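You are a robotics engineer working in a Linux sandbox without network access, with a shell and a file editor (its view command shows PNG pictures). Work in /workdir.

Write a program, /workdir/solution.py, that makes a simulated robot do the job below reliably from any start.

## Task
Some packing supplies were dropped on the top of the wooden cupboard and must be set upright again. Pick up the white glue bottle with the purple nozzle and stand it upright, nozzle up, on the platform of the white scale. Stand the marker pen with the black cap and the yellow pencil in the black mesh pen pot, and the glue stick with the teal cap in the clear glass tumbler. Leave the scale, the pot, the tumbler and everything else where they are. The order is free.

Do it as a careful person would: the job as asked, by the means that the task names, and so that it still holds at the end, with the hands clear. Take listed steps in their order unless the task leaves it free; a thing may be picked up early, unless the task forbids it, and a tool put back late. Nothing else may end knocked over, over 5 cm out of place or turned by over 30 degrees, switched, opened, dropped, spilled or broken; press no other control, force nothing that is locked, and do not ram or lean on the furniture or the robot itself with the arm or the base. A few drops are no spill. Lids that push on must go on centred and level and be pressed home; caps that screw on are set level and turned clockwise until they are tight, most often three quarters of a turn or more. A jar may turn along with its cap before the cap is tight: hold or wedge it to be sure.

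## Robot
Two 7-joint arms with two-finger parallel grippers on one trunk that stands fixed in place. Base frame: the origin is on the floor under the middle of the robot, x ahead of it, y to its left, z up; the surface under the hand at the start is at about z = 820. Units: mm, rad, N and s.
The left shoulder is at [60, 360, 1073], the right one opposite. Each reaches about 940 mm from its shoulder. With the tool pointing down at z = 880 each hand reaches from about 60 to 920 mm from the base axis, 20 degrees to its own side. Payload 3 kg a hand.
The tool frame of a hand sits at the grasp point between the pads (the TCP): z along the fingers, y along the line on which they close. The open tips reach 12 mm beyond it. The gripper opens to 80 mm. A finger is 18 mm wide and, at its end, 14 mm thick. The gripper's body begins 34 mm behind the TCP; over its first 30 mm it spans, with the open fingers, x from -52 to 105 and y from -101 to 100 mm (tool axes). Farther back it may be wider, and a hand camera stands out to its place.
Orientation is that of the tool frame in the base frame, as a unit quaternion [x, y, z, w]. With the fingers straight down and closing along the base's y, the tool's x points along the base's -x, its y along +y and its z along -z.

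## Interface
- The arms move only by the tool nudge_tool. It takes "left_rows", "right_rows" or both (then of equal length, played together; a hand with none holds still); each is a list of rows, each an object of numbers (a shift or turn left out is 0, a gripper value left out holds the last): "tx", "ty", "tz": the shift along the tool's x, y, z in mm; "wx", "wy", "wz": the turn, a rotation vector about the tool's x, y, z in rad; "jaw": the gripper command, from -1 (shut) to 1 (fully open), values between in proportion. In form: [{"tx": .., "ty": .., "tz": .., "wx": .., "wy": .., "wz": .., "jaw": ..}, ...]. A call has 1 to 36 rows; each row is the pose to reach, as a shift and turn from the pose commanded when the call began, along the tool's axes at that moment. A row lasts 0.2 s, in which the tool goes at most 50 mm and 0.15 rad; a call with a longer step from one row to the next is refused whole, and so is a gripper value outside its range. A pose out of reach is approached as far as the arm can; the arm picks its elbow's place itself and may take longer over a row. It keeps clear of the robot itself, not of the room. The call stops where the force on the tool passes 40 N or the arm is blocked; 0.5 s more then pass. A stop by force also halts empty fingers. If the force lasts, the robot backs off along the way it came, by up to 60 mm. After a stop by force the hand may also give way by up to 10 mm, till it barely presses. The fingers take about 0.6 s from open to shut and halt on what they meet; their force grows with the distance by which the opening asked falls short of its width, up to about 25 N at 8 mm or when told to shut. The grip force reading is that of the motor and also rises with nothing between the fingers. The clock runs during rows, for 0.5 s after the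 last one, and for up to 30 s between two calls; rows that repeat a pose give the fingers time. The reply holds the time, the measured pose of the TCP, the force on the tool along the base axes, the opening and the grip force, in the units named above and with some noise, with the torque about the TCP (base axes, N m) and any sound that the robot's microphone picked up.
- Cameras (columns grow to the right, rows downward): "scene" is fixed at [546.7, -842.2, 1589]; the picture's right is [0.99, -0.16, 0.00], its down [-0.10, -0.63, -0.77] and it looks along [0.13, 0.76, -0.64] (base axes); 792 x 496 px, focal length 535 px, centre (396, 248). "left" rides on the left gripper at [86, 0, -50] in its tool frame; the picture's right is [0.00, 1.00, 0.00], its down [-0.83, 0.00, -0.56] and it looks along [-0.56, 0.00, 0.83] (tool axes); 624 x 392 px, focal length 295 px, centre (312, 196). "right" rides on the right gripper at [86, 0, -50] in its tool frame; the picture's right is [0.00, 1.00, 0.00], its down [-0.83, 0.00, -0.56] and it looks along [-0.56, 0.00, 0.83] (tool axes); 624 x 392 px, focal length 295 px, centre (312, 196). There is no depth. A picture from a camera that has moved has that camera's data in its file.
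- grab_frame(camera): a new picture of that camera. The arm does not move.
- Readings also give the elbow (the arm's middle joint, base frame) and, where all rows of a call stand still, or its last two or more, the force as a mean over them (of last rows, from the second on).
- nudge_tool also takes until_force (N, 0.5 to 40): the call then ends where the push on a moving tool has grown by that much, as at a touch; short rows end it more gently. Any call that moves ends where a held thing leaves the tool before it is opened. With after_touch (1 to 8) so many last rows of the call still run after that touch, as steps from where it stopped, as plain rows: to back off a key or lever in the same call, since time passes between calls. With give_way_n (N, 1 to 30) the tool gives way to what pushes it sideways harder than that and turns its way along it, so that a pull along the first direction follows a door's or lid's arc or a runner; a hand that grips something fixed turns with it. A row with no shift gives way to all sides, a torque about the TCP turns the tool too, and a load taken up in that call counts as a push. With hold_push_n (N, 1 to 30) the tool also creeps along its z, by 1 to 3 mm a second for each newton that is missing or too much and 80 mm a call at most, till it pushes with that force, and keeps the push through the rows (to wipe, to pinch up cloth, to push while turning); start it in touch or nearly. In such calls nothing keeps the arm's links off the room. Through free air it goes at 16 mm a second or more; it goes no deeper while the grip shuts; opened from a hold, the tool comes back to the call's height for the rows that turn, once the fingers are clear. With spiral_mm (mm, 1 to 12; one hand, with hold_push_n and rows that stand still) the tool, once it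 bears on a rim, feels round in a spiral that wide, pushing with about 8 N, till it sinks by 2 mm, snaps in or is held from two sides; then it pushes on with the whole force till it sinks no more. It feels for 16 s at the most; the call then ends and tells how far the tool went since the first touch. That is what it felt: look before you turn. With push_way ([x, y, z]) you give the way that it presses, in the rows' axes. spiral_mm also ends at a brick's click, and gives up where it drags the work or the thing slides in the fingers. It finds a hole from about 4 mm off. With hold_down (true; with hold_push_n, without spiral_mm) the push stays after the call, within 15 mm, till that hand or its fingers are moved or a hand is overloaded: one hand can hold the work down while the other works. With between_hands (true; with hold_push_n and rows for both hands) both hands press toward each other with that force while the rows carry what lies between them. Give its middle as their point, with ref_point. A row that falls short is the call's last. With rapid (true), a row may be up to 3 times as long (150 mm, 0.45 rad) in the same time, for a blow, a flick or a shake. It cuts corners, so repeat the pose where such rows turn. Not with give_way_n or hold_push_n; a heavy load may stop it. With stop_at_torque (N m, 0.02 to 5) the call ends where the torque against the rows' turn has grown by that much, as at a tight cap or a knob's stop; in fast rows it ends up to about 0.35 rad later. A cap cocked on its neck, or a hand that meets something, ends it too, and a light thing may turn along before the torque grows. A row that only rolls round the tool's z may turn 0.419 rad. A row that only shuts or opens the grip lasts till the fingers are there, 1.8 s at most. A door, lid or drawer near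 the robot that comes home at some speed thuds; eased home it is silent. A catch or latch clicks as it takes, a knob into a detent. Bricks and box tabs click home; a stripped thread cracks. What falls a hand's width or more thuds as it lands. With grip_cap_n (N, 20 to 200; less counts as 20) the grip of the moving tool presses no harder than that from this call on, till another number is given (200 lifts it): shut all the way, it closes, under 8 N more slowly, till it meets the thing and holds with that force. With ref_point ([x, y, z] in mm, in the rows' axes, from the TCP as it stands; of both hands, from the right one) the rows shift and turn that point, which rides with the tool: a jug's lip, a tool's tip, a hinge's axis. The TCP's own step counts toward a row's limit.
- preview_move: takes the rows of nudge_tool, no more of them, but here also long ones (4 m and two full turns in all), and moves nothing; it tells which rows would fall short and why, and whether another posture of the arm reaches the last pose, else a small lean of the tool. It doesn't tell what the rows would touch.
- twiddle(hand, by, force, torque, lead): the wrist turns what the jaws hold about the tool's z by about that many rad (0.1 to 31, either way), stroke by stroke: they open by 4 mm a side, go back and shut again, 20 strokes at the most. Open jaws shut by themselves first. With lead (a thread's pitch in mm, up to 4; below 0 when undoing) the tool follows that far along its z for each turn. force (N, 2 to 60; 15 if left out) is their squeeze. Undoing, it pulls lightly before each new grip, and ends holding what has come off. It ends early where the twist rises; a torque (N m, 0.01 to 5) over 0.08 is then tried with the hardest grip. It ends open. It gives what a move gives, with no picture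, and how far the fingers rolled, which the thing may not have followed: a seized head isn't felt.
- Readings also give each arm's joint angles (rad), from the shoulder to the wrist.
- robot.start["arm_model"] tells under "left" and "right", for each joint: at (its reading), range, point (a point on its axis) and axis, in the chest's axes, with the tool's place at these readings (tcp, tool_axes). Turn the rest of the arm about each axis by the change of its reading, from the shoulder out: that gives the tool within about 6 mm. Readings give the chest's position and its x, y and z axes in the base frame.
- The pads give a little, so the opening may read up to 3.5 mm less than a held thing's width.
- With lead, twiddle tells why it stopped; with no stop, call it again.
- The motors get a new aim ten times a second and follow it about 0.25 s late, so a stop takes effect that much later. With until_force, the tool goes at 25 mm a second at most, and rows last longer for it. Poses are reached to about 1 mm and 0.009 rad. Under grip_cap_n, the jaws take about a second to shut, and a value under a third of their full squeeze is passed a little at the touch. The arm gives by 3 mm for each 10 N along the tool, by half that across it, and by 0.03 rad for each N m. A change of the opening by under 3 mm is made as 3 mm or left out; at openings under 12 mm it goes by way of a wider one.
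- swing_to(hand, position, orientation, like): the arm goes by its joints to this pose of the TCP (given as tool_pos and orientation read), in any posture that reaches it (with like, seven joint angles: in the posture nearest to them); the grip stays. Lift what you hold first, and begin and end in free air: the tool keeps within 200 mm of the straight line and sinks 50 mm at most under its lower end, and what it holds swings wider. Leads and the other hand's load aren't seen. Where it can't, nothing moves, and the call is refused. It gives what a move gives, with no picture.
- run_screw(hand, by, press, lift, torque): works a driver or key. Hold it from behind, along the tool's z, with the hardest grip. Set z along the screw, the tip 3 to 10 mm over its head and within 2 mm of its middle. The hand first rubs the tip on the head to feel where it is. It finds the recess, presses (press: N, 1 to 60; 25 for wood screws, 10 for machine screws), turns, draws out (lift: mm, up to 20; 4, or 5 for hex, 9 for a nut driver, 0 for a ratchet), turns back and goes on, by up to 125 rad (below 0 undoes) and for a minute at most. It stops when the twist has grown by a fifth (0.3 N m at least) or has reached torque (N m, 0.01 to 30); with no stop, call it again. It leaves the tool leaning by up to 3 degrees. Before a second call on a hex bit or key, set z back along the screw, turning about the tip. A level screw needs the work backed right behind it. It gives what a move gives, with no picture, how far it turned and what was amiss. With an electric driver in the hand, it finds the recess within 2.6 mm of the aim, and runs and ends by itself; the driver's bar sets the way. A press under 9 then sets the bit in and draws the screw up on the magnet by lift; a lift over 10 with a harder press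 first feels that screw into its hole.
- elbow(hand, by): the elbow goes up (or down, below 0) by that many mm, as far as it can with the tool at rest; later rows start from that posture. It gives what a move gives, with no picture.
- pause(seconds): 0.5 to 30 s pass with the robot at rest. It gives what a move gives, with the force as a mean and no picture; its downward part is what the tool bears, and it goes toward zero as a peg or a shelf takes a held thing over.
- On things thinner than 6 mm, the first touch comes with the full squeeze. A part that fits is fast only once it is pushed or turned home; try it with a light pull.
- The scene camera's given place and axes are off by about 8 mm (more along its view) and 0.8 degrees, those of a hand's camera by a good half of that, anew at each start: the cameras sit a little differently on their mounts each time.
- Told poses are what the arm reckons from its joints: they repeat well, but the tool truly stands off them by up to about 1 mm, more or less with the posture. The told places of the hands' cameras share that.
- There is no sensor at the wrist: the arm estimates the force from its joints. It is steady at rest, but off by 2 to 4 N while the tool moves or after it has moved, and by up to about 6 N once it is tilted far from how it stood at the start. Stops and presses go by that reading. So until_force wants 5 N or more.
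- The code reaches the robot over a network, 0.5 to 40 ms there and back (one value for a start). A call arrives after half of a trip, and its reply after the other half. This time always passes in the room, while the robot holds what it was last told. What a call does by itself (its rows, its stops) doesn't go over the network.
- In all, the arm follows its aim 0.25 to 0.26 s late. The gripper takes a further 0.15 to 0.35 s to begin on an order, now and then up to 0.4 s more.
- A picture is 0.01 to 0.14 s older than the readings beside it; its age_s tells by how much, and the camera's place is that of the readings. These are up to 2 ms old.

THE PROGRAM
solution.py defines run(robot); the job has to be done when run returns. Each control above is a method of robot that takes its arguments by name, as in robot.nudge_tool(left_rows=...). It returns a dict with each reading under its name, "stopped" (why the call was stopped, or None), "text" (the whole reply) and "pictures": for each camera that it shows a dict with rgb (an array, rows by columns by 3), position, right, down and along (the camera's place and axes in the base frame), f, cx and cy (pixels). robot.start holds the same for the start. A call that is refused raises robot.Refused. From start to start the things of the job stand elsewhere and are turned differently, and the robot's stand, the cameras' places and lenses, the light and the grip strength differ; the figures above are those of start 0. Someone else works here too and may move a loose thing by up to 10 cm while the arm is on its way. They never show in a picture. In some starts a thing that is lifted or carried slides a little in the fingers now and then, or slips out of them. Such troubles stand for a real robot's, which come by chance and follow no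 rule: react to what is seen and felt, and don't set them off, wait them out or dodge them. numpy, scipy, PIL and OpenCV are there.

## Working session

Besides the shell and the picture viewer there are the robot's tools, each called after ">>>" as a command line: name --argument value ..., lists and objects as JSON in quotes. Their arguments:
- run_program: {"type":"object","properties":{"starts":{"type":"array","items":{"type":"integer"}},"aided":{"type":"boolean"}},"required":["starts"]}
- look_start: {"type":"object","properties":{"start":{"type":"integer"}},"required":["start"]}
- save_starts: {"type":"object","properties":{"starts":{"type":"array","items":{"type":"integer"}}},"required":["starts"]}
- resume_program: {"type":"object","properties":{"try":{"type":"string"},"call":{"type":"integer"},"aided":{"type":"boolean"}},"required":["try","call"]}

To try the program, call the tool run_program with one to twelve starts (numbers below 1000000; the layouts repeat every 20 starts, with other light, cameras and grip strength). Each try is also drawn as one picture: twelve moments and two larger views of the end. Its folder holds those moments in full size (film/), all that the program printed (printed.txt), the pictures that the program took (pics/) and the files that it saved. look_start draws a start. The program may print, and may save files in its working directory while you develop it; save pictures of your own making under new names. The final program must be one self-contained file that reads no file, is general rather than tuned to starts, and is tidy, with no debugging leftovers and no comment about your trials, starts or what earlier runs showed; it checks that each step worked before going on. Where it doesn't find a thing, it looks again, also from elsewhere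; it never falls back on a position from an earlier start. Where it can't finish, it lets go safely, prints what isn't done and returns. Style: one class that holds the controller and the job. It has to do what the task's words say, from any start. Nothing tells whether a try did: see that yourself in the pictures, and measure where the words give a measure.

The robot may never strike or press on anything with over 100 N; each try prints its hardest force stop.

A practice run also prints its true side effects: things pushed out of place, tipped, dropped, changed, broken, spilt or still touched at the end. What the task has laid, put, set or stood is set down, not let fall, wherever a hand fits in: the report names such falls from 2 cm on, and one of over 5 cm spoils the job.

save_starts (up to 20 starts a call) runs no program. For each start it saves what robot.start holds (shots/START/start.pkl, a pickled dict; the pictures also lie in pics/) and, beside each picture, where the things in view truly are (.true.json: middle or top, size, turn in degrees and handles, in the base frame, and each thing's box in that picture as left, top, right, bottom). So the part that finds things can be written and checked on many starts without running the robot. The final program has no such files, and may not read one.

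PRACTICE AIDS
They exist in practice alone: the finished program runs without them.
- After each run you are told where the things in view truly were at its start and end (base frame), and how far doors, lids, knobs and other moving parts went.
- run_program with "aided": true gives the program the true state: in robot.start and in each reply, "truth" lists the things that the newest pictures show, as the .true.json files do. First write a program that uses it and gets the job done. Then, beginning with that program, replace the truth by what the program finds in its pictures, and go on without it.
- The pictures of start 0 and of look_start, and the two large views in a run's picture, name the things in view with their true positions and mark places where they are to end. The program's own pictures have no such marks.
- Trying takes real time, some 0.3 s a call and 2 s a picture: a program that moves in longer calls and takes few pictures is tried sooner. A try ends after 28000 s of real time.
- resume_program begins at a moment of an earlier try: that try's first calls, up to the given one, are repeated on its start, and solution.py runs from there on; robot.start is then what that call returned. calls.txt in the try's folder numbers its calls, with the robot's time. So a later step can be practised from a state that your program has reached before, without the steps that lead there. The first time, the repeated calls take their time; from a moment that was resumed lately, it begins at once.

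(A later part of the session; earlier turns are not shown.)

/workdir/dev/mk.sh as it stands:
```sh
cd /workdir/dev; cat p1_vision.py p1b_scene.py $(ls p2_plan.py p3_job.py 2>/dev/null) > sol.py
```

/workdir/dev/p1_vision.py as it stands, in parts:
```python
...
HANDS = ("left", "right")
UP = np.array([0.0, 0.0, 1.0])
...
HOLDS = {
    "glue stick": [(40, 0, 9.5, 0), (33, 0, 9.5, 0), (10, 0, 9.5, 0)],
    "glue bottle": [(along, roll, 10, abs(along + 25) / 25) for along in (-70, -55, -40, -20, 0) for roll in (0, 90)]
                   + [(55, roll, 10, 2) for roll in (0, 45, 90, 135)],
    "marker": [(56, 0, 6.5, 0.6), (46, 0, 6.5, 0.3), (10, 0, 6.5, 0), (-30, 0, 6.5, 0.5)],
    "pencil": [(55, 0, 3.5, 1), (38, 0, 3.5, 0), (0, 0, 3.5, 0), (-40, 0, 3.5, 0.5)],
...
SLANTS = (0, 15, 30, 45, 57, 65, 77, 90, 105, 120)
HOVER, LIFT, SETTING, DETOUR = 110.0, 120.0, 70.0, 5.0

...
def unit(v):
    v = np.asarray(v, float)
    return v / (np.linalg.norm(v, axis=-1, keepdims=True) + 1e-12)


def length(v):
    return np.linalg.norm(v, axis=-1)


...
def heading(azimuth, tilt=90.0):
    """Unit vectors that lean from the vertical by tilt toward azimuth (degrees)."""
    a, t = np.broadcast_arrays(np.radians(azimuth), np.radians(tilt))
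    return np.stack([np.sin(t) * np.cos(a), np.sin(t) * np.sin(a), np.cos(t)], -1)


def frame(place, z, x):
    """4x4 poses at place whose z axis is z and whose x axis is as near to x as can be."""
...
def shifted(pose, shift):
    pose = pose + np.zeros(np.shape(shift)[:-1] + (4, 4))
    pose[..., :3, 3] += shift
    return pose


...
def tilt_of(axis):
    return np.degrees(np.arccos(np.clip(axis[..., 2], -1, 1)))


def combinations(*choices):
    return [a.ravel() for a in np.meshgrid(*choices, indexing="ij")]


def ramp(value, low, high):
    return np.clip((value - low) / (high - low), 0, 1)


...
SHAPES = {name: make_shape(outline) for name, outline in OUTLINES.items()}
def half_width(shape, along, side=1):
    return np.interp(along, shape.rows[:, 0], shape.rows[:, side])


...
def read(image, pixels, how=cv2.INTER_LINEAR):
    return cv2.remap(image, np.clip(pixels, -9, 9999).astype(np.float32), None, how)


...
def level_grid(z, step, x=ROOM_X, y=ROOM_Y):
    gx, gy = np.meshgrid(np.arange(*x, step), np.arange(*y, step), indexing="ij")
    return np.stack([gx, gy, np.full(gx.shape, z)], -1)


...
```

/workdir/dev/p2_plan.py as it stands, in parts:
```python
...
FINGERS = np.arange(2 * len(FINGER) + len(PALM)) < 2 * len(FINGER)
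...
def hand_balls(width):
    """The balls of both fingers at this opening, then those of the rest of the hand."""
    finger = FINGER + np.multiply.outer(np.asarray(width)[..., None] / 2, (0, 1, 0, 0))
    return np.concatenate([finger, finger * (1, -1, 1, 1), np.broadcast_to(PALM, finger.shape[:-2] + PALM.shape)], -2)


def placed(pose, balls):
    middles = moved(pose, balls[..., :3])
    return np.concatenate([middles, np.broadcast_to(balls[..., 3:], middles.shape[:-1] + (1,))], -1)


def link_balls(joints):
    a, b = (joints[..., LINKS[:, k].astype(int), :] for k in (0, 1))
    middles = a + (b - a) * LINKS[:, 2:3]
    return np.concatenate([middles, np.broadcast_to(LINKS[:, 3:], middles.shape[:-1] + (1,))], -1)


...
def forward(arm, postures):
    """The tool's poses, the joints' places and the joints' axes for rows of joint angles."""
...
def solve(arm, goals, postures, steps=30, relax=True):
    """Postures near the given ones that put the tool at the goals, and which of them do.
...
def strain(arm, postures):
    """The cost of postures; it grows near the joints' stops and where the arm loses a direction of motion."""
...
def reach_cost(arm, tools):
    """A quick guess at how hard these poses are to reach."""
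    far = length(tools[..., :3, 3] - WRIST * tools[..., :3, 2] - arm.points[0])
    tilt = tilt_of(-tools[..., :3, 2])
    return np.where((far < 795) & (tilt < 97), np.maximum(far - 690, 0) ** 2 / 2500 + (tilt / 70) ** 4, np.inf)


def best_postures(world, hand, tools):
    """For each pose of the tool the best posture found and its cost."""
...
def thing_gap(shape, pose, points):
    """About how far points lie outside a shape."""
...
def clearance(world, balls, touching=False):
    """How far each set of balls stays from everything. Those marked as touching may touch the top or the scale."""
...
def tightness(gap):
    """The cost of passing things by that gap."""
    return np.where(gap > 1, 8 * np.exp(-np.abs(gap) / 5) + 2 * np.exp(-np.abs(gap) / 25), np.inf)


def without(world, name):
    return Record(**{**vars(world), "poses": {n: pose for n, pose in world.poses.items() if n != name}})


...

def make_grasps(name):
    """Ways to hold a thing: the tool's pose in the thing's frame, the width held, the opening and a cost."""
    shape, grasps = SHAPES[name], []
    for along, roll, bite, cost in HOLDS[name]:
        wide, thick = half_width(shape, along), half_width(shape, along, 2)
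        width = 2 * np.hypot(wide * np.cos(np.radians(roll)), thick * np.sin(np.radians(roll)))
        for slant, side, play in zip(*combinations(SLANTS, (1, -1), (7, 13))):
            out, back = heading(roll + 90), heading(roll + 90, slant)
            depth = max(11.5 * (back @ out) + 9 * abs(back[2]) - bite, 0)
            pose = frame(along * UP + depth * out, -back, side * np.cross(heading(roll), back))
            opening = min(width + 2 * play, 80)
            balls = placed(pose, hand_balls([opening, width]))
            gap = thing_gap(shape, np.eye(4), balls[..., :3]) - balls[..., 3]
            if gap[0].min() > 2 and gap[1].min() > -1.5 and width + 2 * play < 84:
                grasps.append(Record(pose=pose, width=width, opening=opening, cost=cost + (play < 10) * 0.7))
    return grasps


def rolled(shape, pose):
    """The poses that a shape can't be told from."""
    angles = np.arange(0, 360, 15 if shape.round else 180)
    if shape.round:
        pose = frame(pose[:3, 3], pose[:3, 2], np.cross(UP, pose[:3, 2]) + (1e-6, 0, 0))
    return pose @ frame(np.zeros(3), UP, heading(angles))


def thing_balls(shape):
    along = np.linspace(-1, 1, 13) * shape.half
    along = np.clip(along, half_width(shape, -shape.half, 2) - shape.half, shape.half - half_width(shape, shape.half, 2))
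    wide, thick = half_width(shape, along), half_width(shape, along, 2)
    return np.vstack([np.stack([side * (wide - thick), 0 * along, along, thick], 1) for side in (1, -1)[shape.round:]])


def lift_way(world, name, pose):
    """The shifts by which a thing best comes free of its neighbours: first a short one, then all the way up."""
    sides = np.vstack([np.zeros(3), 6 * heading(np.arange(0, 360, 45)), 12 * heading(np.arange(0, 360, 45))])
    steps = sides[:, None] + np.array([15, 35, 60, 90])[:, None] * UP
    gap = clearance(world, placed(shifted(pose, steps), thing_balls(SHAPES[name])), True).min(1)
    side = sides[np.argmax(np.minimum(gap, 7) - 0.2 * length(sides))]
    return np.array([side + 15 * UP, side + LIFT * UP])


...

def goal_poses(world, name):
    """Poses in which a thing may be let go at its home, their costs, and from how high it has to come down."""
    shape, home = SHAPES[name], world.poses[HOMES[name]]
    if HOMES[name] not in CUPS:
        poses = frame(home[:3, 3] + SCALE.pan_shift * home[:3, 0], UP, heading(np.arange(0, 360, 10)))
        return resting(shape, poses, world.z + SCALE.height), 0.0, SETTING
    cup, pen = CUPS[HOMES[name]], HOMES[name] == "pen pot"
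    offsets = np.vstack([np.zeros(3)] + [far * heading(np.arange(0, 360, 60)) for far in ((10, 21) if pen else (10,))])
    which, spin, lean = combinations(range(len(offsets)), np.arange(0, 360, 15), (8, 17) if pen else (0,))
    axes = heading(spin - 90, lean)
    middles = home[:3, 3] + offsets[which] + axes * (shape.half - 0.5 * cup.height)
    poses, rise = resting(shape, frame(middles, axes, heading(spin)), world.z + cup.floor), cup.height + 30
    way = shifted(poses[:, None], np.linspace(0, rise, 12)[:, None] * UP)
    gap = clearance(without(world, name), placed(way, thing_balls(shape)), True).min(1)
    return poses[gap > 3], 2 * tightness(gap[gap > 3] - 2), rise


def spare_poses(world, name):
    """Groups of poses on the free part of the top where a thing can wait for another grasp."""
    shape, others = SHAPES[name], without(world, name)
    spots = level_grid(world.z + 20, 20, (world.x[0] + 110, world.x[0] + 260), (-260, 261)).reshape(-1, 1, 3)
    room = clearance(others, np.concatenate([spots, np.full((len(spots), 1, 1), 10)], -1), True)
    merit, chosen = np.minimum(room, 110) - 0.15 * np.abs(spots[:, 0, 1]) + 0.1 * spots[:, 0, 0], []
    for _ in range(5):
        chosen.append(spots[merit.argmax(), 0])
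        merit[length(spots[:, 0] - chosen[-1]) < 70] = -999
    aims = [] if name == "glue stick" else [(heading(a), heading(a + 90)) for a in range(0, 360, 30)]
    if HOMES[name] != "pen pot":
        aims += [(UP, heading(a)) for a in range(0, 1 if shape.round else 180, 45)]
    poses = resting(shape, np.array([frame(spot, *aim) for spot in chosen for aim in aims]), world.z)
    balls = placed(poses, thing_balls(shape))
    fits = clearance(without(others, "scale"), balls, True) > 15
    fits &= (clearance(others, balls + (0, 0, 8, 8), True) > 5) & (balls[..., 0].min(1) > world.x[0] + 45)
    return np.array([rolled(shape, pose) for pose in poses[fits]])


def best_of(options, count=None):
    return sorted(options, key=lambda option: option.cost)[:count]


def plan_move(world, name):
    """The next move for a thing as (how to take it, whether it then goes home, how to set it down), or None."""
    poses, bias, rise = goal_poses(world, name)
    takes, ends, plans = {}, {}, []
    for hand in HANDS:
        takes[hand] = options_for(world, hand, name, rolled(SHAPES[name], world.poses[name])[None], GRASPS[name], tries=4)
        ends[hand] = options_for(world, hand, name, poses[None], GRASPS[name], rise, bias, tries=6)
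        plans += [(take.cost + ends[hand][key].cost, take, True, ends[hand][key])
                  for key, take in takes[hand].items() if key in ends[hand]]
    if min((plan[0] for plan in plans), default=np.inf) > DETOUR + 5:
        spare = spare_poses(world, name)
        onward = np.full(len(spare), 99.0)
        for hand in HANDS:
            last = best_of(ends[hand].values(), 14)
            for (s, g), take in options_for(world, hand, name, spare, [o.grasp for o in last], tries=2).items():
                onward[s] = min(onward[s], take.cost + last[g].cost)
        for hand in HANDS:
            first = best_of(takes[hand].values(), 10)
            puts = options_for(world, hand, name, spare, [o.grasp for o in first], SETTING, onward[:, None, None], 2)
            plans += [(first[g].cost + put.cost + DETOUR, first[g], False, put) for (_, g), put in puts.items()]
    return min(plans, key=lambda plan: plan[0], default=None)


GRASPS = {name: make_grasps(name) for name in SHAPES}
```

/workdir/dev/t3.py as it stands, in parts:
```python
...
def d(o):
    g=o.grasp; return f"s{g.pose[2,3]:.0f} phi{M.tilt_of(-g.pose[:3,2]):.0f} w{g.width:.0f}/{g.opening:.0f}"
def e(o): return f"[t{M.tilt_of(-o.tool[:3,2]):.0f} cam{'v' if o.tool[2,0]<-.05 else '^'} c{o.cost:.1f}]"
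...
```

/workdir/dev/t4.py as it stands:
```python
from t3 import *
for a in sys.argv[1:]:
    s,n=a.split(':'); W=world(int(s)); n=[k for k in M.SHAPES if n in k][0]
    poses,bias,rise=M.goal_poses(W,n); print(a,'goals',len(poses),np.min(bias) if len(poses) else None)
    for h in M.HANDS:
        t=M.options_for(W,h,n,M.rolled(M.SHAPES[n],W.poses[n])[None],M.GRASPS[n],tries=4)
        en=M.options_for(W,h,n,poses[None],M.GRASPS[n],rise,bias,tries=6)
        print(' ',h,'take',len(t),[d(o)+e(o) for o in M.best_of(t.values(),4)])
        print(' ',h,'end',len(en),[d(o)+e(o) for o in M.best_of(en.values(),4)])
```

```bash
cd /workdir/dev; python - <<'EOF'
s=open('p2_plan.py').read()
a=s.index('def make_grasps'); b=s.index('def rolled')
s=s[:a]+'''def make_grasps(name):
    """Ways to hold a thing: the tool's pose in the thing's frame, the width held and a cost."""
    shape, grasps = SHAPES[name], []
    for along, roll, bite, cost in HOLDS[name]:
        width = 2 * length(heading(roll)[:2] * (half_width(shape, along), half_width(shape, along, 2)))
        for slant, side in zip(*combinations(SLANTS, (1, -1))):
            out, back = heading(roll + 90), heading(roll + 90, slant)
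            depth = max(11.5 * (back @ out) + 9 * abs(back[2]) - bite, 0)
            pose = frame(along * UP + depth * out, -back, side * np.cross(heading(roll), back))
            balls = placed(pose, hand_balls([width + 12, width]))
            gap = thing_gap(shape, np.eye(4), balls[..., :3]) - balls[..., 3]
            if gap[0].min() > 1.5 and gap[1].min() > -1.5:
                grasps.append(Record(pose=pose, width=width, cost=cost))
    return grasps


'''+s[b:]
a=s.index('def lift_way'); b=s.index('def goal_poses')
s=s[:a]+'''def way_free(world, name, pose):
    """The short first shift by which a thing best comes free of its neighbours."""
    sides = np.vstack([np.zeros(3), 6 * heading(np.arange(0, 360, 45)), 12 * heading(np.arange(0, 360, 45))])
    steps = sides[:, None] + np.array([15, 35, 60, 90])[:, None] * UP
    gap = clearance(world, placed(shifted(pose, steps), thing_balls(SHAPES[name])), True).min(1)
    return sides[np.argmax(np.minimum(gap, 7) - 0.2 * length(sides))] + 15 * UP


def along_way(poses, ways):
    """Poses all along ways that each consist of two shifts from a pose."""
    steps = np.concatenate([np.linspace(0, ways[:, 0], 3)[:-1], np.linspace(ways[:, 0], ways[:, 1], 6)])
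    return shifted(poses, steps)


def rate_strokes(world, hand, name, options, rise):
    """Completes options for taking (rise None) or setting down a thing with their ways in and out and their cost."""
    arm, each, taking = world.arms[hand], np.arange(len(options)), rise is None
    tools, things = (np.array([getattr(option, key) for option in options]) for key in ("tool", "thing"))
    widths, back = np.array([option.grasp.width for option in options]), -tools[:, :3, 2]

    def rate(way, balls):
        gaps = clearance(world, placed(along_way(tools, way), balls), FINGERS)
        return tightness(gaps.min(0)) + 0.5 * tightness(gaps[-1] - 12)

    empty = np.stack([45 * back, HOVER * back if taking else 70 * back + 55 * UP], 1)
    plays = np.array([13, 7] if taking else [13, 7, 4.5])[:, None]
    openings = np.minimum(widths + 2 * plays, 80)
    opened = np.array([rate(empty, hand_balls(opening)) for opening in openings]) + 6 / plays
    first = np.broadcast_to(way_free(world, name, things[0]) if taking else 15 * UP, back.shape)
    ends = [LIFT * UP, LIFT * unit(UP + 3 * back)] if taking else [(rise - 15) * UP]
    ways = np.array([np.stack([first, first + end], 1) for end in ends])
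    loaded = np.array([rate(way, hand_balls(widths)) for way in ways])
    if taking:
        gaps = [clearance(world, placed(along_way(things, way)[2:], thing_balls(SHAPES[name]))).min(0) for way in ways]
        loaded[1] += 1 + 0.5 * np.maximum(np.minimum(gaps[0], 10) - gaps[1], 0) ** 2
    opening, full = openings[opened.argmin(0), each], ways[loaded.argmin(0), each]
    postures, cost = best_postures(world, hand, tools)
    cost += opened.min(0) + 0.5 * loaded.min(0)
    for way in (full, empty) if taking else (empty, full):
        entry = postures
        for poses in along_way(tools, way)[2:]:
            entry, fits = solve(arm, poses, entry, 3, relax=False)
            cost += np.where(fits & (clearance(world, link_balls(forward(arm, entry)[1])) > 0), 0, np.inf)
        cost += 0.3 * strain(arm, entry)
    for k, option in enumerate(options):
        option.cost += cost[k]
        option.opening, option.empty, option.loaded, option.entry = opening[k], empty[k], full[k], entry[k]


def options_for(world, hand, name, groups, grasps, rise=None, bias=0.0, tries=3, most=350):
    """For each group of poses of a thing and each grasp: the best way to take it (rise None) or set it down there."""
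    world, found = without(world, name), {}
    if not len(groups) or not grasps:
        return found
    tools = groups[:, None] @ np.array([grasp.pose for grasp in grasps])[:, None]
    least = np.array([grasp.width + (12 if rise is None else 9) for grasp in grasps])[:, None]
    least = np.broadcast_to(least, tools.shape[:3])
    plain = bias + 0.5 * np.array([grasp.cost for grasp in grasps])[:, None] + (tilt_of(-tools[..., :3, 2]) / 70) ** 4
    rough = plain + reach_cost(world.arms[hand], tools)
    rough[tools[..., 2, 3] + 11.5 * tools[..., 2, 2] - (least / 2 + 13) * np.abs(tools[..., 2, 1]) < world.z - 1] = np.inf
    for back in (0, 70):
        live = np.isfinite(rough)
        poses = shifted(tools[live], back * (UP if rise else -tools[live][:, :3, 2]))
        rough[live] += tightness(clearance(world, placed(poses, hand_balls(least[live])), FINGERS))
    ranked = np.argsort(rough, -1)[..., :tries]
    picks = sorted((rough[s, g, k] + 1.5 * rank, s, g, k) for (s, g, rank), k in np.ndenumerate(ranked))
    options = [Record(hand=hand, key=(s, g), grasp=grasps[g], thing=groups[s, k], tool=tools[s, g, k], cost=plain[s, g, k])
               for cost, s, g, k in picks[:most] if np.isfinite(cost)]
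    if options:
        rate_strokes(world, hand, name, options, rise)
    for option in sorted(options, key=lambda option: -option.cost):
        if np.isfinite(option.cost):
            found[option.key] = option
    return found


'''+s[b:]
s=s.replace('''    tilt = tilt_of(-tools[..., :3, 2])
    return np.where((far < 795) & (tilt < 97), np.maximum(far - 690, 0) ** 2 / 2500 + (tilt / 70) ** 4, np.inf)''','''    return np.where((far < 795) & (tools[..., 2, 2] < 0.12), np.maximum(far - 690, 0) ** 2 / 2500, np.inf)''')
a=s.index('    spots = level_grid(world.z + 20'); b=s.index('    aims = [] if name')
s=s[:a]+'''    spots = level_grid(world.z + 20, 20, (world.x[0] + 110, world.x[0] + 260), (-260, 241)).reshape(-1, 3)
    room = clearance(others, np.c_[spots, np.full(len(spots), 10)][:, None], True)
    merit, chosen = np.minimum(room, 80) - 0.1 * np.abs(spots[:, 1]) - 0.05 * np.abs(spots[:, 0] - world.x[0] - 150), []
    for _ in range(8):
        chosen.append(spots[merit.argmax()])
        merit -= 60 * ramp(length(spots - chosen[-1]), 110, 30)
'''+s[b:]
a=s.index('def best_of'); b=s.index('GRASPS =')
s=s[:a]+'''def plan_move(world, name):
    """The next move for a thing as (cost, how to take it, whether it then goes home, how to set it down), or None."""
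    poses, bias, rise = goal_poses(world, name)
    takes, ends, plans = {}, {}, []
    for hand in HANDS:
        takes[hand] = options_for(world, hand, name, rolled(SHAPES[name], world.poses[name])[None], GRASPS[name], tries=6)
        ends[hand] = options_for(world, hand, name, poses[None], GRASPS[name], rise, bias, tries=8)
        plans += [(take.cost + ends[hand][key].cost, take, True, ends[hand][key])
                  for key, take in takes[hand].items() if key in ends[hand]]
    easiest = sum(min((o.cost for hand in HANDS for o in side[hand].values()), default=0) for side in (takes, ends))
    if min((plan[0] for plan in plans), default=np.inf) > easiest + DETOUR:
        spare = spare_poses(world, name)
        onward = np.full(len(spare), 99.0)
        for hand in HANDS:
            last = list(ends[hand].values())
            costs = np.array([option.cost for option in last])[:, None]
            for (s, _), take in options_for(world, hand, name, spare, [o.grasp for o in last], None, costs, 2).items():
                onward[s] = min(onward[s], take.cost)
        for hand in HANDS:
            first = list(takes[hand].values())
            costs = np.array([option.cost for option in first])[:, None] + onward[:, None, None]
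            puts = options_for(world, hand, name, spare, [o.grasp for o in first], SETTING, costs, 2)
            plans += [(put.cost + DETOUR / 2, first[g], False, put) for (_, g), put in puts.items()]
    return min(plans, key=lambda plan: plan[0], default=None)


'''+s[b:]
open('p2_plan.py','w').write(s)
s=open('p1_vision.py').read()
s=s.replace("[(along, roll, 10, abs(along + 25) / 25) for along in (-70, -55, -40, -20, 0) for roll in (0, 90)]","[(along, roll, bite, abs(along + 25) / 25)\n                    for along in (-70, -55, -40, -20, 0) for roll, bite in ((0, 9), (90, 5))]").replace("70.0, 5.0","70.0, 8.0")
open('p1_vision.py','w').write(s)
s=open('t3.py').read().replace("{g.opening:.0f}","{o.opening:.0f}"); open('t3.py','w').write(s)
s=open('t4.py').read().replace("M.best_of(t.values(),4)","sorted(t.values(),key=lambda o:o.cost)[:4]").replace("M.best_of(en.values(),4)","sorted(en.values(),key=lambda o:o.cost)[:4]"); open('t4.py','w').write(s)
EOF
sh mk.sh; export OMP_NUM_THREADS=1; python t3.py 0 1 2 3 4 5 6 7 8 9 > /tmp/a.txt & python t3.py 10 11 12 13 14 15 16 17 18 19 > /tmp/b.txt; wait; cat /tmp/a.txt /tmp/b.txt
```

```text
 0  stick | l s40 phi45 w24/50 [t45 camv c5.9]->[t45 camv c19.5] @[ 648 -260] z1 | r s40 phi0 w24/50 [t0 cam^ c1.2]->[t0 cam^ c9.7] 3s
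 0 bottle | r s55 phi45 w28/54 [t45 cam^ c4.9]->[t45 camv c3.1] 2s
 0 marker | l s56 phi77 w18/44 [t13 camv c5.6]->[t13 camv c18.3] @[ 648 -260] z0 | r s56 phi57 w18/44 [t33 cam^ c3.3]->[t49 camv c6.4] 4s
 0 pencil | r s55 phi77 w8/34 [t13 camv c3.2]->[t69 cam^ c15.3] 1s
 1  stick | l s40 phi15 w24/50 [t15 camv c1.6]->[t15 camv c14.4] @[648 140] z1 | r s40 phi15 w24/50 [t15 camv c1.5]->[t15 camv c10.0] 3s
 1 bottle | r s0 phi90 w66/80 [t0 cam^ c9.8]->[t90 cam^ c8.6] 2s
 1 marker | l s46 phi77 w18/44 [t13 cam^ c3.2]->[t69 camv c9.4] 2s
 1 pencil | r s38 phi77 w8/34 [t13 camv c2.7]->[t69 cam^ c14.2] 1s
 2  stick | l s40 phi30 w24/50 [t30 camv c3.7]->[t30 camv c16.2] @[ 646 -120] z1 | r s40 phi0 w24/50 [t0 cam^ c1.1]->[t0 cam^ c9.6] 3s
 2 bottle | r s55 phi57 w28/54 [t33 cam^ c4.0]->[t57 camv c3.7] 1s
 2 marker | l s-30 phi90 w18/44 [t0 cam^ c3.2]->[t0 cam^ c16.6] @[646 100] z0 | r s56 phi57 w18/32 [t33 cam^ c4.2]->[t49 camv c6.3] 5s
 2 pencil | r s38 phi65 w8/34 [t25 cam^ c3.1]->[t57 camv c14.5] 1s
 3  stick | l s40 phi30 w24/50 [t30 camv c2.3]->[t30 camv c20.7] @[808 120] z1 | r s40 phi45 w24/50 [t45 camv c2.8]->[t45 camv c13.7] 3s
 3 bottle | r s-55 phi90 w66/80 [t0 cam^ c6.7]->[t0 cam^ c19.7] @[748 -20] z0 | l s55 phi77 w28/54 [t13 camv c3.2]->[t77 cam^ c4.8] 3s
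 3 marker | l s10 phi77 w18/44 [t13 cam^ c2.4]->[t13 cam^ c14.8] @[748 -20] z0 | r s56 phi65 w18/44 [t25 cam^ c3.1]->[t57 camv c6.5] 4s
 3 pencil | r s38 phi57 w8/34 [t33 cam^ c4.1]->[t49 camv c13.0] 1s
 4  stick | l s40 phi0 w24/50 [t0 cam^ c1.3]->[t0 cam^ c13.5] @[648 -80] z1 | r s40 phi0 w24/50 [t0 cam^ c1.1]->[t0 cam^ c9.6] 4s
 4 bottle | r s55 phi57 w28/54 [t33 cam^ c8.6]->[t57 camv c4.4] 1s
 4 marker | l s10 phi105 w18/44 [t15 cam^ c3.3]->[t15 cam^ c16.6] @[648 140] z0 | r s56 phi65 w18/44 [t25 cam^ c3.5]->[t57 camv c7.3] 2s
 4 pencil | r s55 phi77 w8/34 [t13 camv c3.3]->[t69 cam^ c16.0] 0s
 5  stick | l s40 phi30 w24/50 [t30 camv c3.0]->[t30 camv c21.8] @[698  40] z1 | r s40 phi30 w24/50 [t30 cam^ c1.9]->[t30 cam^ c15.0] 2s
 5 bottle NONE 2s
 5 marker | l s10 phi90 w18/44 [t0 cam^ c1.9]->[t0 cam^ c14.3] @[698  40] z0 | r s56 phi57 w18/44 [t33 cam^ c3.8]->[t49 camv c6.2] 4s
 5 pencil | r s38 phi65 w8/34 [t25 cam^ c3.1]->[t57 camv c13.9] 1s
 6  stick | l s40 phi15 w24/50 [t15 camv c1.6]->[t15 camv c19.9] @[686 140] z1 | r s40 phi45 w24/50 [t45 cam^ c2.4]->[t45 cam^ c14.5] 2s
 6 bottle | r s55 phi57 w28/54 [t33 cam^ c3.4]->[t57 camv c3.7] 2s
 6 marker | l s56 phi105 w18/44 [t15 cam^ c6.3]->[t15 cam^ c19.3] @[ 646 -120] z0 | r s56 phi57 w18/44 [t33 cam^ c3.6]->[t49 camv c6.9] 5s
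 6 pencil | r s38 phi77 w8/34 [t13 camv c2.7]->[t69 cam^ c15.7] 1s
 7  stick | l s33 phi30 w24/50 [t30 camv c12.8]->[t30 camv c29.5] @[696 -20] z1 | r s40 phi30 w24/50 [t30 camv c1.8]->[t30 camv c13.1] 2s
 7 bottle | r s-40 phi105 w66/80 [t15 cam^ c7.8]->[t15 cam^ c20.6] @[696 -20] z0 | l s0 phi77 w66/80 [t13 camv c3.2]->[t77 cam^ c4.6] 2s
 7 marker | l s56 phi65 w18/44 [t25 cam^ c3.0]->[t57 camv c6.6] 2s
 7 pencil | r s38 phi77 w8/34 [t13 camv c3.0]->[t69 cam^ c14.3] 1s
 8  stick | l s40 phi30 w24/50 [t30 camv c1.9]->[t30 camv c12.6] 1s
 8 bottle NONE 3s
 8 marker | l s10 phi77 w18/44 [t13 cam^ c2.2]->[t13 cam^ c14.8] @[646 -60] z0 | r s56 phi65 w18/44 [t25 cam^ c2.9]->[t57 camv c6.9] 5s
 8 pencil | r s38 phi57 w8/34 [t33 cam^ c3.9]->[t49 camv c13.2] 1s
 9  stick | l s40 phi45 w24/50 [t45 cam^ c9.0]->[t45 cam^ c27.5] @[698 140] z1 | r s40 phi45 w24/50 [t45 camv c2.8]->[t45 camv c14.0] 1s
 9 bottle | r s0 phi77 w66/80 [t13 cam^ c3.3]->[t13 cam^ c21.0] @[698 -60] z0 | l s0 phi77 w66/80 [t13 camv c6.6]->[t77 cam^ c4.8] 3s
 9 marker | l s56 phi65 w18/44 [t25 cam^ c4.2]->[t57 camv c6.7] 2s
 9 pencil | r s38 phi77 w8/34 [t13 camv c2.9]->[t69 cam^ c14.4] 1s
10 bottle | r s55 phi57 w28/54 [t28 cam^ c3.5]->[t57 cam^ c5.5] 2s
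10  stick | l s40 phi15 w24/50 [t15 camv c2.0]->[t15 camv c14.2] @[648 -60] z1 | r s40 phi0 w24/50 [t0 cam^ c1.3]->[t0 cam^ c9.5] 4s
10 marker | l s-30 phi90 w18/44 [t0 cam^ c2.2]->[t0 cam^ c15.3] @[648 140] z0 | l s56 phi57 w18/44 [t33 cam^ c3.7]->[t49 camv c6.2] 7s
10 pencil | r s38 phi77 w8/34 [t13 camv c2.8]->[t69 cam^ c14.3] 2s
11 bottle | r s55 phi65 w28/54 [t21 camv c4.9]->[t25 cam^ c15.9] @[646 -20] z0 | l s55 phi77 w28/54 [t13 camv c3.3]->[t77 cam^ c4.4] 3s
11  stick | l s40 phi30 w24/50 [t30 camv c3.2]->[t30 camv c11.3] 1s
11 marker | l s46 phi90 w18/32 [t0 cam^ c3.2]->[t0 cam^ c16.4] @[646 -20] z0 | r s56 phi57 w18/44 [t33 cam^ c3.5]->[t49 camv c7.5] 4s
11 pencil | r s38 phi77 w8/34 [t13 camv c2.8]->[t69 cam^ c13.9] 1s
12 bottle | r s55 phi45 w28/54 [t17 camv c3.6]->[t45 camv c3.1] 2s
12  stick | l s40 phi15 w24/50 [t15 camv c2.0]->[t15 camv c14.1] @[ 650 -120] z1 | r s40 phi0 w24/50 [t0 cam^ c1.1]->[t0 cam^ c9.5] 4s
12 marker | l s10 phi90 w18/44 [t0 cam^ c2.3]->[t0 cam^ c14.3] @[ 650 -120] z0 | r s56 phi65 w18/44 [t25 cam^ c2.9]->[t57 camv c6.8] 4s
12 pencil | r s38 phi77 w8/34 [t13 camv c2.7]->[t69 cam^ c14.3] 1s
13  stick | l s40 phi0 w24/50 [t0 cam^ c1.3]->[t0 cam^ c13.4] @[646   0] z1 | r s40 phi0 w24/50 [t0 cam^ c1.3]->[t0 cam^ c9.7] 5s
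13 bottle NONE 2s
13 marker | r s56 phi45 w18/44 [t45 cam^ c12.6]->[t37 camv c6.5] 2s
13 pencil | r s55 phi57 w8/34 [t33 cam^ c5.3]->[t49 camv c13.8] 1s
14  stick | l s40 phi45 w24/50 [t45 camv c15.8]->[t45 camv c29.3] @[ 648 -220] z1 | r s40 phi0 w24/50 [t0 cam^ c1.1]->[t0 cam^ c9.6] 3s
14 bottle | r s-40 phi105 w66/80 [t15 cam^ c9.2]->[t15 cam^ c20.5] @[ 648 -260] z0 | r s-20 phi77 w66/80 [t13 camv c2.8]->[t77 cam^ c6.3] 4s
14 marker | l s46 phi90 w18/44 [t0 cam^ c2.4]->[t0 cam^ c14.7] @[ 648 -120] z0 | r s56 phi57 w18/44 [t33 cam^ c3.6]->[t49 camv c6.5] 6s
14 pencil | r s55 phi77 w8/34 [t13 camv c3.2]->[t69 cam^ c15.6] 1s
15  stick | l s40 phi15 w24/50 [t15 camv c2.1]->[t15 camv c14.5] @[646   0] z1 | r s40 phi0 w24/50 [t0 cam^ c1.3]->[t0 cam^ c9.7] 4s
15 bottle NONE 2s
15 marker | l s56 phi90 w18/44 [t0 cam^ c2.1]->[t0 cam^ c15.5] @[ 646 -220] z0 | r s56 phi65 w18/44 [t25 cam^ c3.0]->[t57 camv c7.7] 2s
15 pencil | r s55 phi77 w8/34 [t13 camv c3.2]->[t69 cam^ c16.3] 0s
16  stick NONE 1s
16 bottle NONE 1s
16 marker | l s-30 phi90 w18/44 [t0 cam^ c2.2]->[t0 cam^ c14.8] @[ 648 -120] z0 | r s56 phi57 w18/44 [t33 cam^ c3.5]->[t49 camv c6.2] 3s
16 pencil | r s55 phi77 w8/34 [t13 camv c3.1]->[t69 cam^ c14.6] 1s
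17  stick | l s40 phi45 w24/50 [t45 cam^ c4.1]->[t45 cam^ c22.7] @[648 100] z1 | r s40 phi45 w24/50 [t45 camv c3.0]->[t45 camv c13.8] 2s
17 bottle | r s-20 phi77 w66/80 [t13 camv c5.8]->[t77 cam^ c6.3] 2s
17 marker | l s56 phi57 w18/44 [t33 cam^ c4.0]->[t49 camv c6.2] 2s
17 pencil | r s38 phi77 w8/34 [t13 camv c2.7]->[t69 cam^ c13.4] 1s
18  stick | l s40 phi15 w24/50 [t15 camv c1.7]->[t15 camv c17.1] @[646 100] z1 | r s40 phi30 w24/50 [t30 camv c1.7]->[t30 camv c12.2] 3s
18 bottle | r s55 phi57 w28/54 [t33 cam^ c3.9]->[t57 camv c3.7] 2s
18 marker | l s10 phi90 w18/44 [t0 cam^ c2.4]->[t0 cam^ c14.1] @[ 646 -120] z0 | r s56 phi65 w18/44 [t25 cam^ c2.9]->[t57 camv c6.7] 4s
18 pencil | r s38 phi65 w8/34 [t25 cam^ c3.0]->[t57 camv c14.1] 1s
19  stick | l s40 phi0 w24/50 [t0 cam^ c1.1]->[t0 cam^ c14.1] @[746 100] z1 | r s40 phi15 w24/50 [t15 camv c1.9]->[t15 camv c9.7] 3s
19 bottle | r s-40 phi105 w66/80 [t15 cam^ c7.1]->[t15 cam^ c18.9] @[ 746 -120] z0 | l s55 phi77 w28/54 [t13 camv c3.7]->[t77 cam^ c4.5] 3s
19 marker | l s10 phi90 w18/44 [t0 cam^ c2.7]->[t0 cam^ c16.5] @[746 100] z0 | r s56 phi57 w18/44 [t33 cam^ c4.1]->[t49 camv c6.5] 3s
19 pencil | r s55 phi77 w8/34 [t13 camv c3.5]->[t69 cam^ c15.6] 1s
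```

```bash
cd /workdir/dev; cat > t5.py <<'EOF'
from t3 import *
import copy
for a in sys.argv[1:]:
    s,n=a.split(':'); W0=world(int(s)); n=[k for k in M.SHAPES if n in k][0]; W=M.without(W0,n); R=[]
    for g in M.GRASPS[n]:
        for P in M.rolled(M.SHAPES[n],W0.poses[n]):
            T=P@g.pose
            if T[2,2]>0.1: continue
            B=M.placed(T,M.hand_balls(min(g.width+14,80))); c=M.clearance(W,B[:,None],M.FINGERS[:,None]); k=c.argmin()
            W2=copy.copy(W); W2.poses={}; c2=M.clearance(W2,B[k][None,None],M.FINGERS[k])[0]
            r=min(M.reach_cost(W.arms[h],T) for h in M.HANDS)
            if np.isfinite(r): R.append((c[k],f"s{g.pose[2,3]:.0f} phi{M.tilt_of(-g.pose[:3,2]):.0f} w{g.width:.0f} z{T[:3,2]} x{T[:3,0]} ball{M.hand_balls(80.)[k]} {'clutter' if abs(c2-c[k])<1e-6 else 'thing'} r{r:.1f}"))
    print(a)
    for c,t in sorted(R)[::-1][:5]: print('  %.1f'%c,t)
EOF
python t5.py 5:bottle 8:bottle 13:bottle 15:bottle 16:bottle 16:stick 14:stick 7:stick
```

```text
5:bottle
  0.3 s-55 phi105 w66 z[ 0.   0.3 -1. ] x[0.1 1.  0.3] ball[-40.   0. -70.  20.] clutter r0.3
  0.2 s-40 phi105 w66 z[ 0.   0.3 -1. ] x[0.1 1.  0.3] ball[ 90.   0. -65.  32.] thing r0.3
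  -0.4 s-70 phi90 w66 z[ 0. -0. -1.] x[0.1 1.  0. ] ball[ 90.   0. -65.  32.] thing r0.2
  -1.8 s-40 phi77 w66 z[-0.  -0.2 -1. ] x[-0.1 -1.   0.2] ball[ 90.   0. -65.  32.] clutter r0.2
  -3.0 s0 phi105 w66 z[ 0.   0.3 -1. ] x[0.1 1.  0.3] ball[ 90.   0. -65.  32.] thing r0.2
8:bottle
  -1.9 s-70 phi90 w66 z[ 0. -0. -1.] x[0.4 0.9 0. ] ball[-40.   0. -54.  20.] clutter r0.0
  -2.4 s-55 phi105 w66 z[ 0.1  0.2 -1. ] x[0.4 0.9 0.3] ball[-40.   0. -54.  20.] clutter r0.0
  -11.2 s-55 phi90 w66 z[ 0. -0. -1.] x[0.4 0.9 0. ] ball[  0. -80. -56.  26.] thing r0.0
  -11.7 s-40 phi105 w66 z[ 0.1  0.2 -1. ] x[0.4 0.9 0.3] ball[  0. -80. -56.  26.] thing r0.0
  -11.7 s55 phi90 w28 z[ 0. -0. -1.] x[0.4 0.9 0. ] ball[  0. -80. -56.  26.] thing r0.3
13:bottle
  -4.2 s-40 phi105 w66 z[-0.   0.3 -1. ] x[-0.2  1.   0.3] ball[ 90.   0. -65.  32.] thing r0.0
  -4.5 s-40 phi77 w66 z[ 0.  -0.2 -1. ] x[ 0.2 -1.   0.2] ball[ 90.   0. -65.  32.] clutter r0.0
  -4.8 s-55 phi105 w66 z[-0.   0.3 -1. ] x[-0.2  1.   0.3] ball[-40.   0. -54.  20.] clutter r0.1
  -5.2 s-20 phi105 w66 z[-0.   0.3 -1. ] x[-0.2  1.   0.3] ball[ 90.   0. -65.  32.] thing r0.0
  -7.6 s0 phi105 w66 z[-0.   0.3 -1. ] x[-0.2  1.   0.3] ball[  0.   53.3 -56.   26. ] thing r0.0
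15:bottle
  -4.2 s-20 phi105 w66 z[-0.   0.3 -1. ] x[-0.   1.   0.3] ball[ 90.   0. -65.  32.] thing r0.0
  -4.2 s-40 phi105 w66 z[-0.   0.3 -1. ] x[-0.   1.   0.3] ball[ 90.   0. -65.  32.] thing r0.0
  -6.4 s-20 phi90 w66 z[-0. -0. -1.] x[-0.  1. -0.] ball[  0.   53.3 -56.   26. ] thing r0.0
  -8.3 s-40 phi77 w66 z[ 0.  -0.2 -1. ] x[-0.   1.  -0.2] ball[ 90.   0. -65.  32.] thing r0.0
  -11.4 s-40 phi90 w66 z[-0. -0. -1.] x[-0.  1. -0.] ball[ 90.   0. -65.  32.] thing r0.0
16:bottle
  1.2 s-55 phi90 w66 z[-0. -0. -1.] x[-0.  1. -0.] ball[-40.   0. -54.  20.] clutter r0.1
  -0.5 s-40 phi105 w66 z[-0.   0.3 -1. ] x[-0.   1.   0.3] ball[-40.   0. -70.  20.] clutter r0.5
  -5.7 s-40 phi90 w66 z[-0. -0. -1.] x[-0.  1. -0.] ball[  0. -80. -56.  26.] thing r0.1
  -7.0 s-55 phi77 w66 z[ 0.  -0.2 -1. ] x[-0.   1.  -0.2] ball[  0. -75. -82.  29.] thing r0.0
  -11.1 s-20 phi105 w66 z[-0.   0.3 -1. ] x[-0.   1.   0.3] ball[  0. -80. -56.  26.] thing r0.3
16:stick
  -6.1 s40 phi65 w24 z[ 0.9  0.2 -0.4] x[0.4 0.1 0.9] ball[-40.   0. -54.  20.] clutter r0.8
  -8.7 s33 phi65 w24 z[ 0.9 -0.  -0.4] x[ 0.4 -0.   0.9] ball[ 90.   0. -65.  32.] clutter r0.4
  -8.8 s40 phi65 w24 z[ 0.9 -0.  -0.4] x[ 0.4 -0.   0.9] ball[ 90.   0. -65.  32.] clutter r0.4
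  -10.6 s33 phi65 w24 z[ 0.9  0.2 -0.4] x[0.4 0.1 0.9] ball[-40.   0. -54.  20.] clutter r0.8
  -12.0 s40 phi45 w24 z[ 0.7 -0.  -0.7] x[-0.7  0.  -0.7] ball[  0.  38. -82.  29.] clutter r1.8
14:stick
  1.3 s40 phi45 w24 z[ 0.7  0.2 -0.7] x[-0.7 -0.2 -0.7] ball[ 90.   0. -65.  32.] clutter r2.0
  1.3 s40 phi45 w24 z[ 0.6  0.4 -0.7] x[-0.6 -0.4 -0.7] ball[  0.  80. -56.  26.] clutter r3.1
  -2.7 s33 phi45 w24 z[ 0.7  0.2 -0.7] x[-0.7 -0.2 -0.7] ball[ 90.   0. -65.  32.] clutter r2.0
  -3.9 s40 phi57 w24 z[ 0.8  0.2 -0.5] x[0.5 0.1 0.8] ball[  0. -80. -56.  26.] clutter r0.8
  -5.6 s33 phi45 w24 z[ 0.6  0.4 -0.7] x[-0.6 -0.4 -0.7] ball[  0.  80. -56.  26.] clutter r3.1
7:stick
  9.6 s33 phi45 w24 z[ 0.7 -0.2 -0.7] x[-0.7  0.2 -0.7] ball[ -8.  -41.   10.5   1. ] clutter r0.6
  9.6 s33 phi45 w24 z[ 0.7 -0.2 -0.7] x[ 0.7 -0.2  0.7] ball[ 8.  41.  10.5  1. ] clutter r0.6
  9.3 s33 phi57 w24 z[ 0.8 -0.2 -0.5] x[-0.5  0.1 -0.8] ball[ -8.  -41.   10.5   1. ] clutter r0.1
  9.3 s33 phi57 w24 z[ 0.8 -0.2 -0.5] x[ 0.5 -0.1  0.8] ball[ 8.  41.  10.5  1. ] clutter r0.1
  9.1 s40 phi30 w24 z[ 0.5 -0.1 -0.9] x[-0.8  0.2 -0.5] ball[ -8.  -41.   10.5   1. ] clutter r2.2
```

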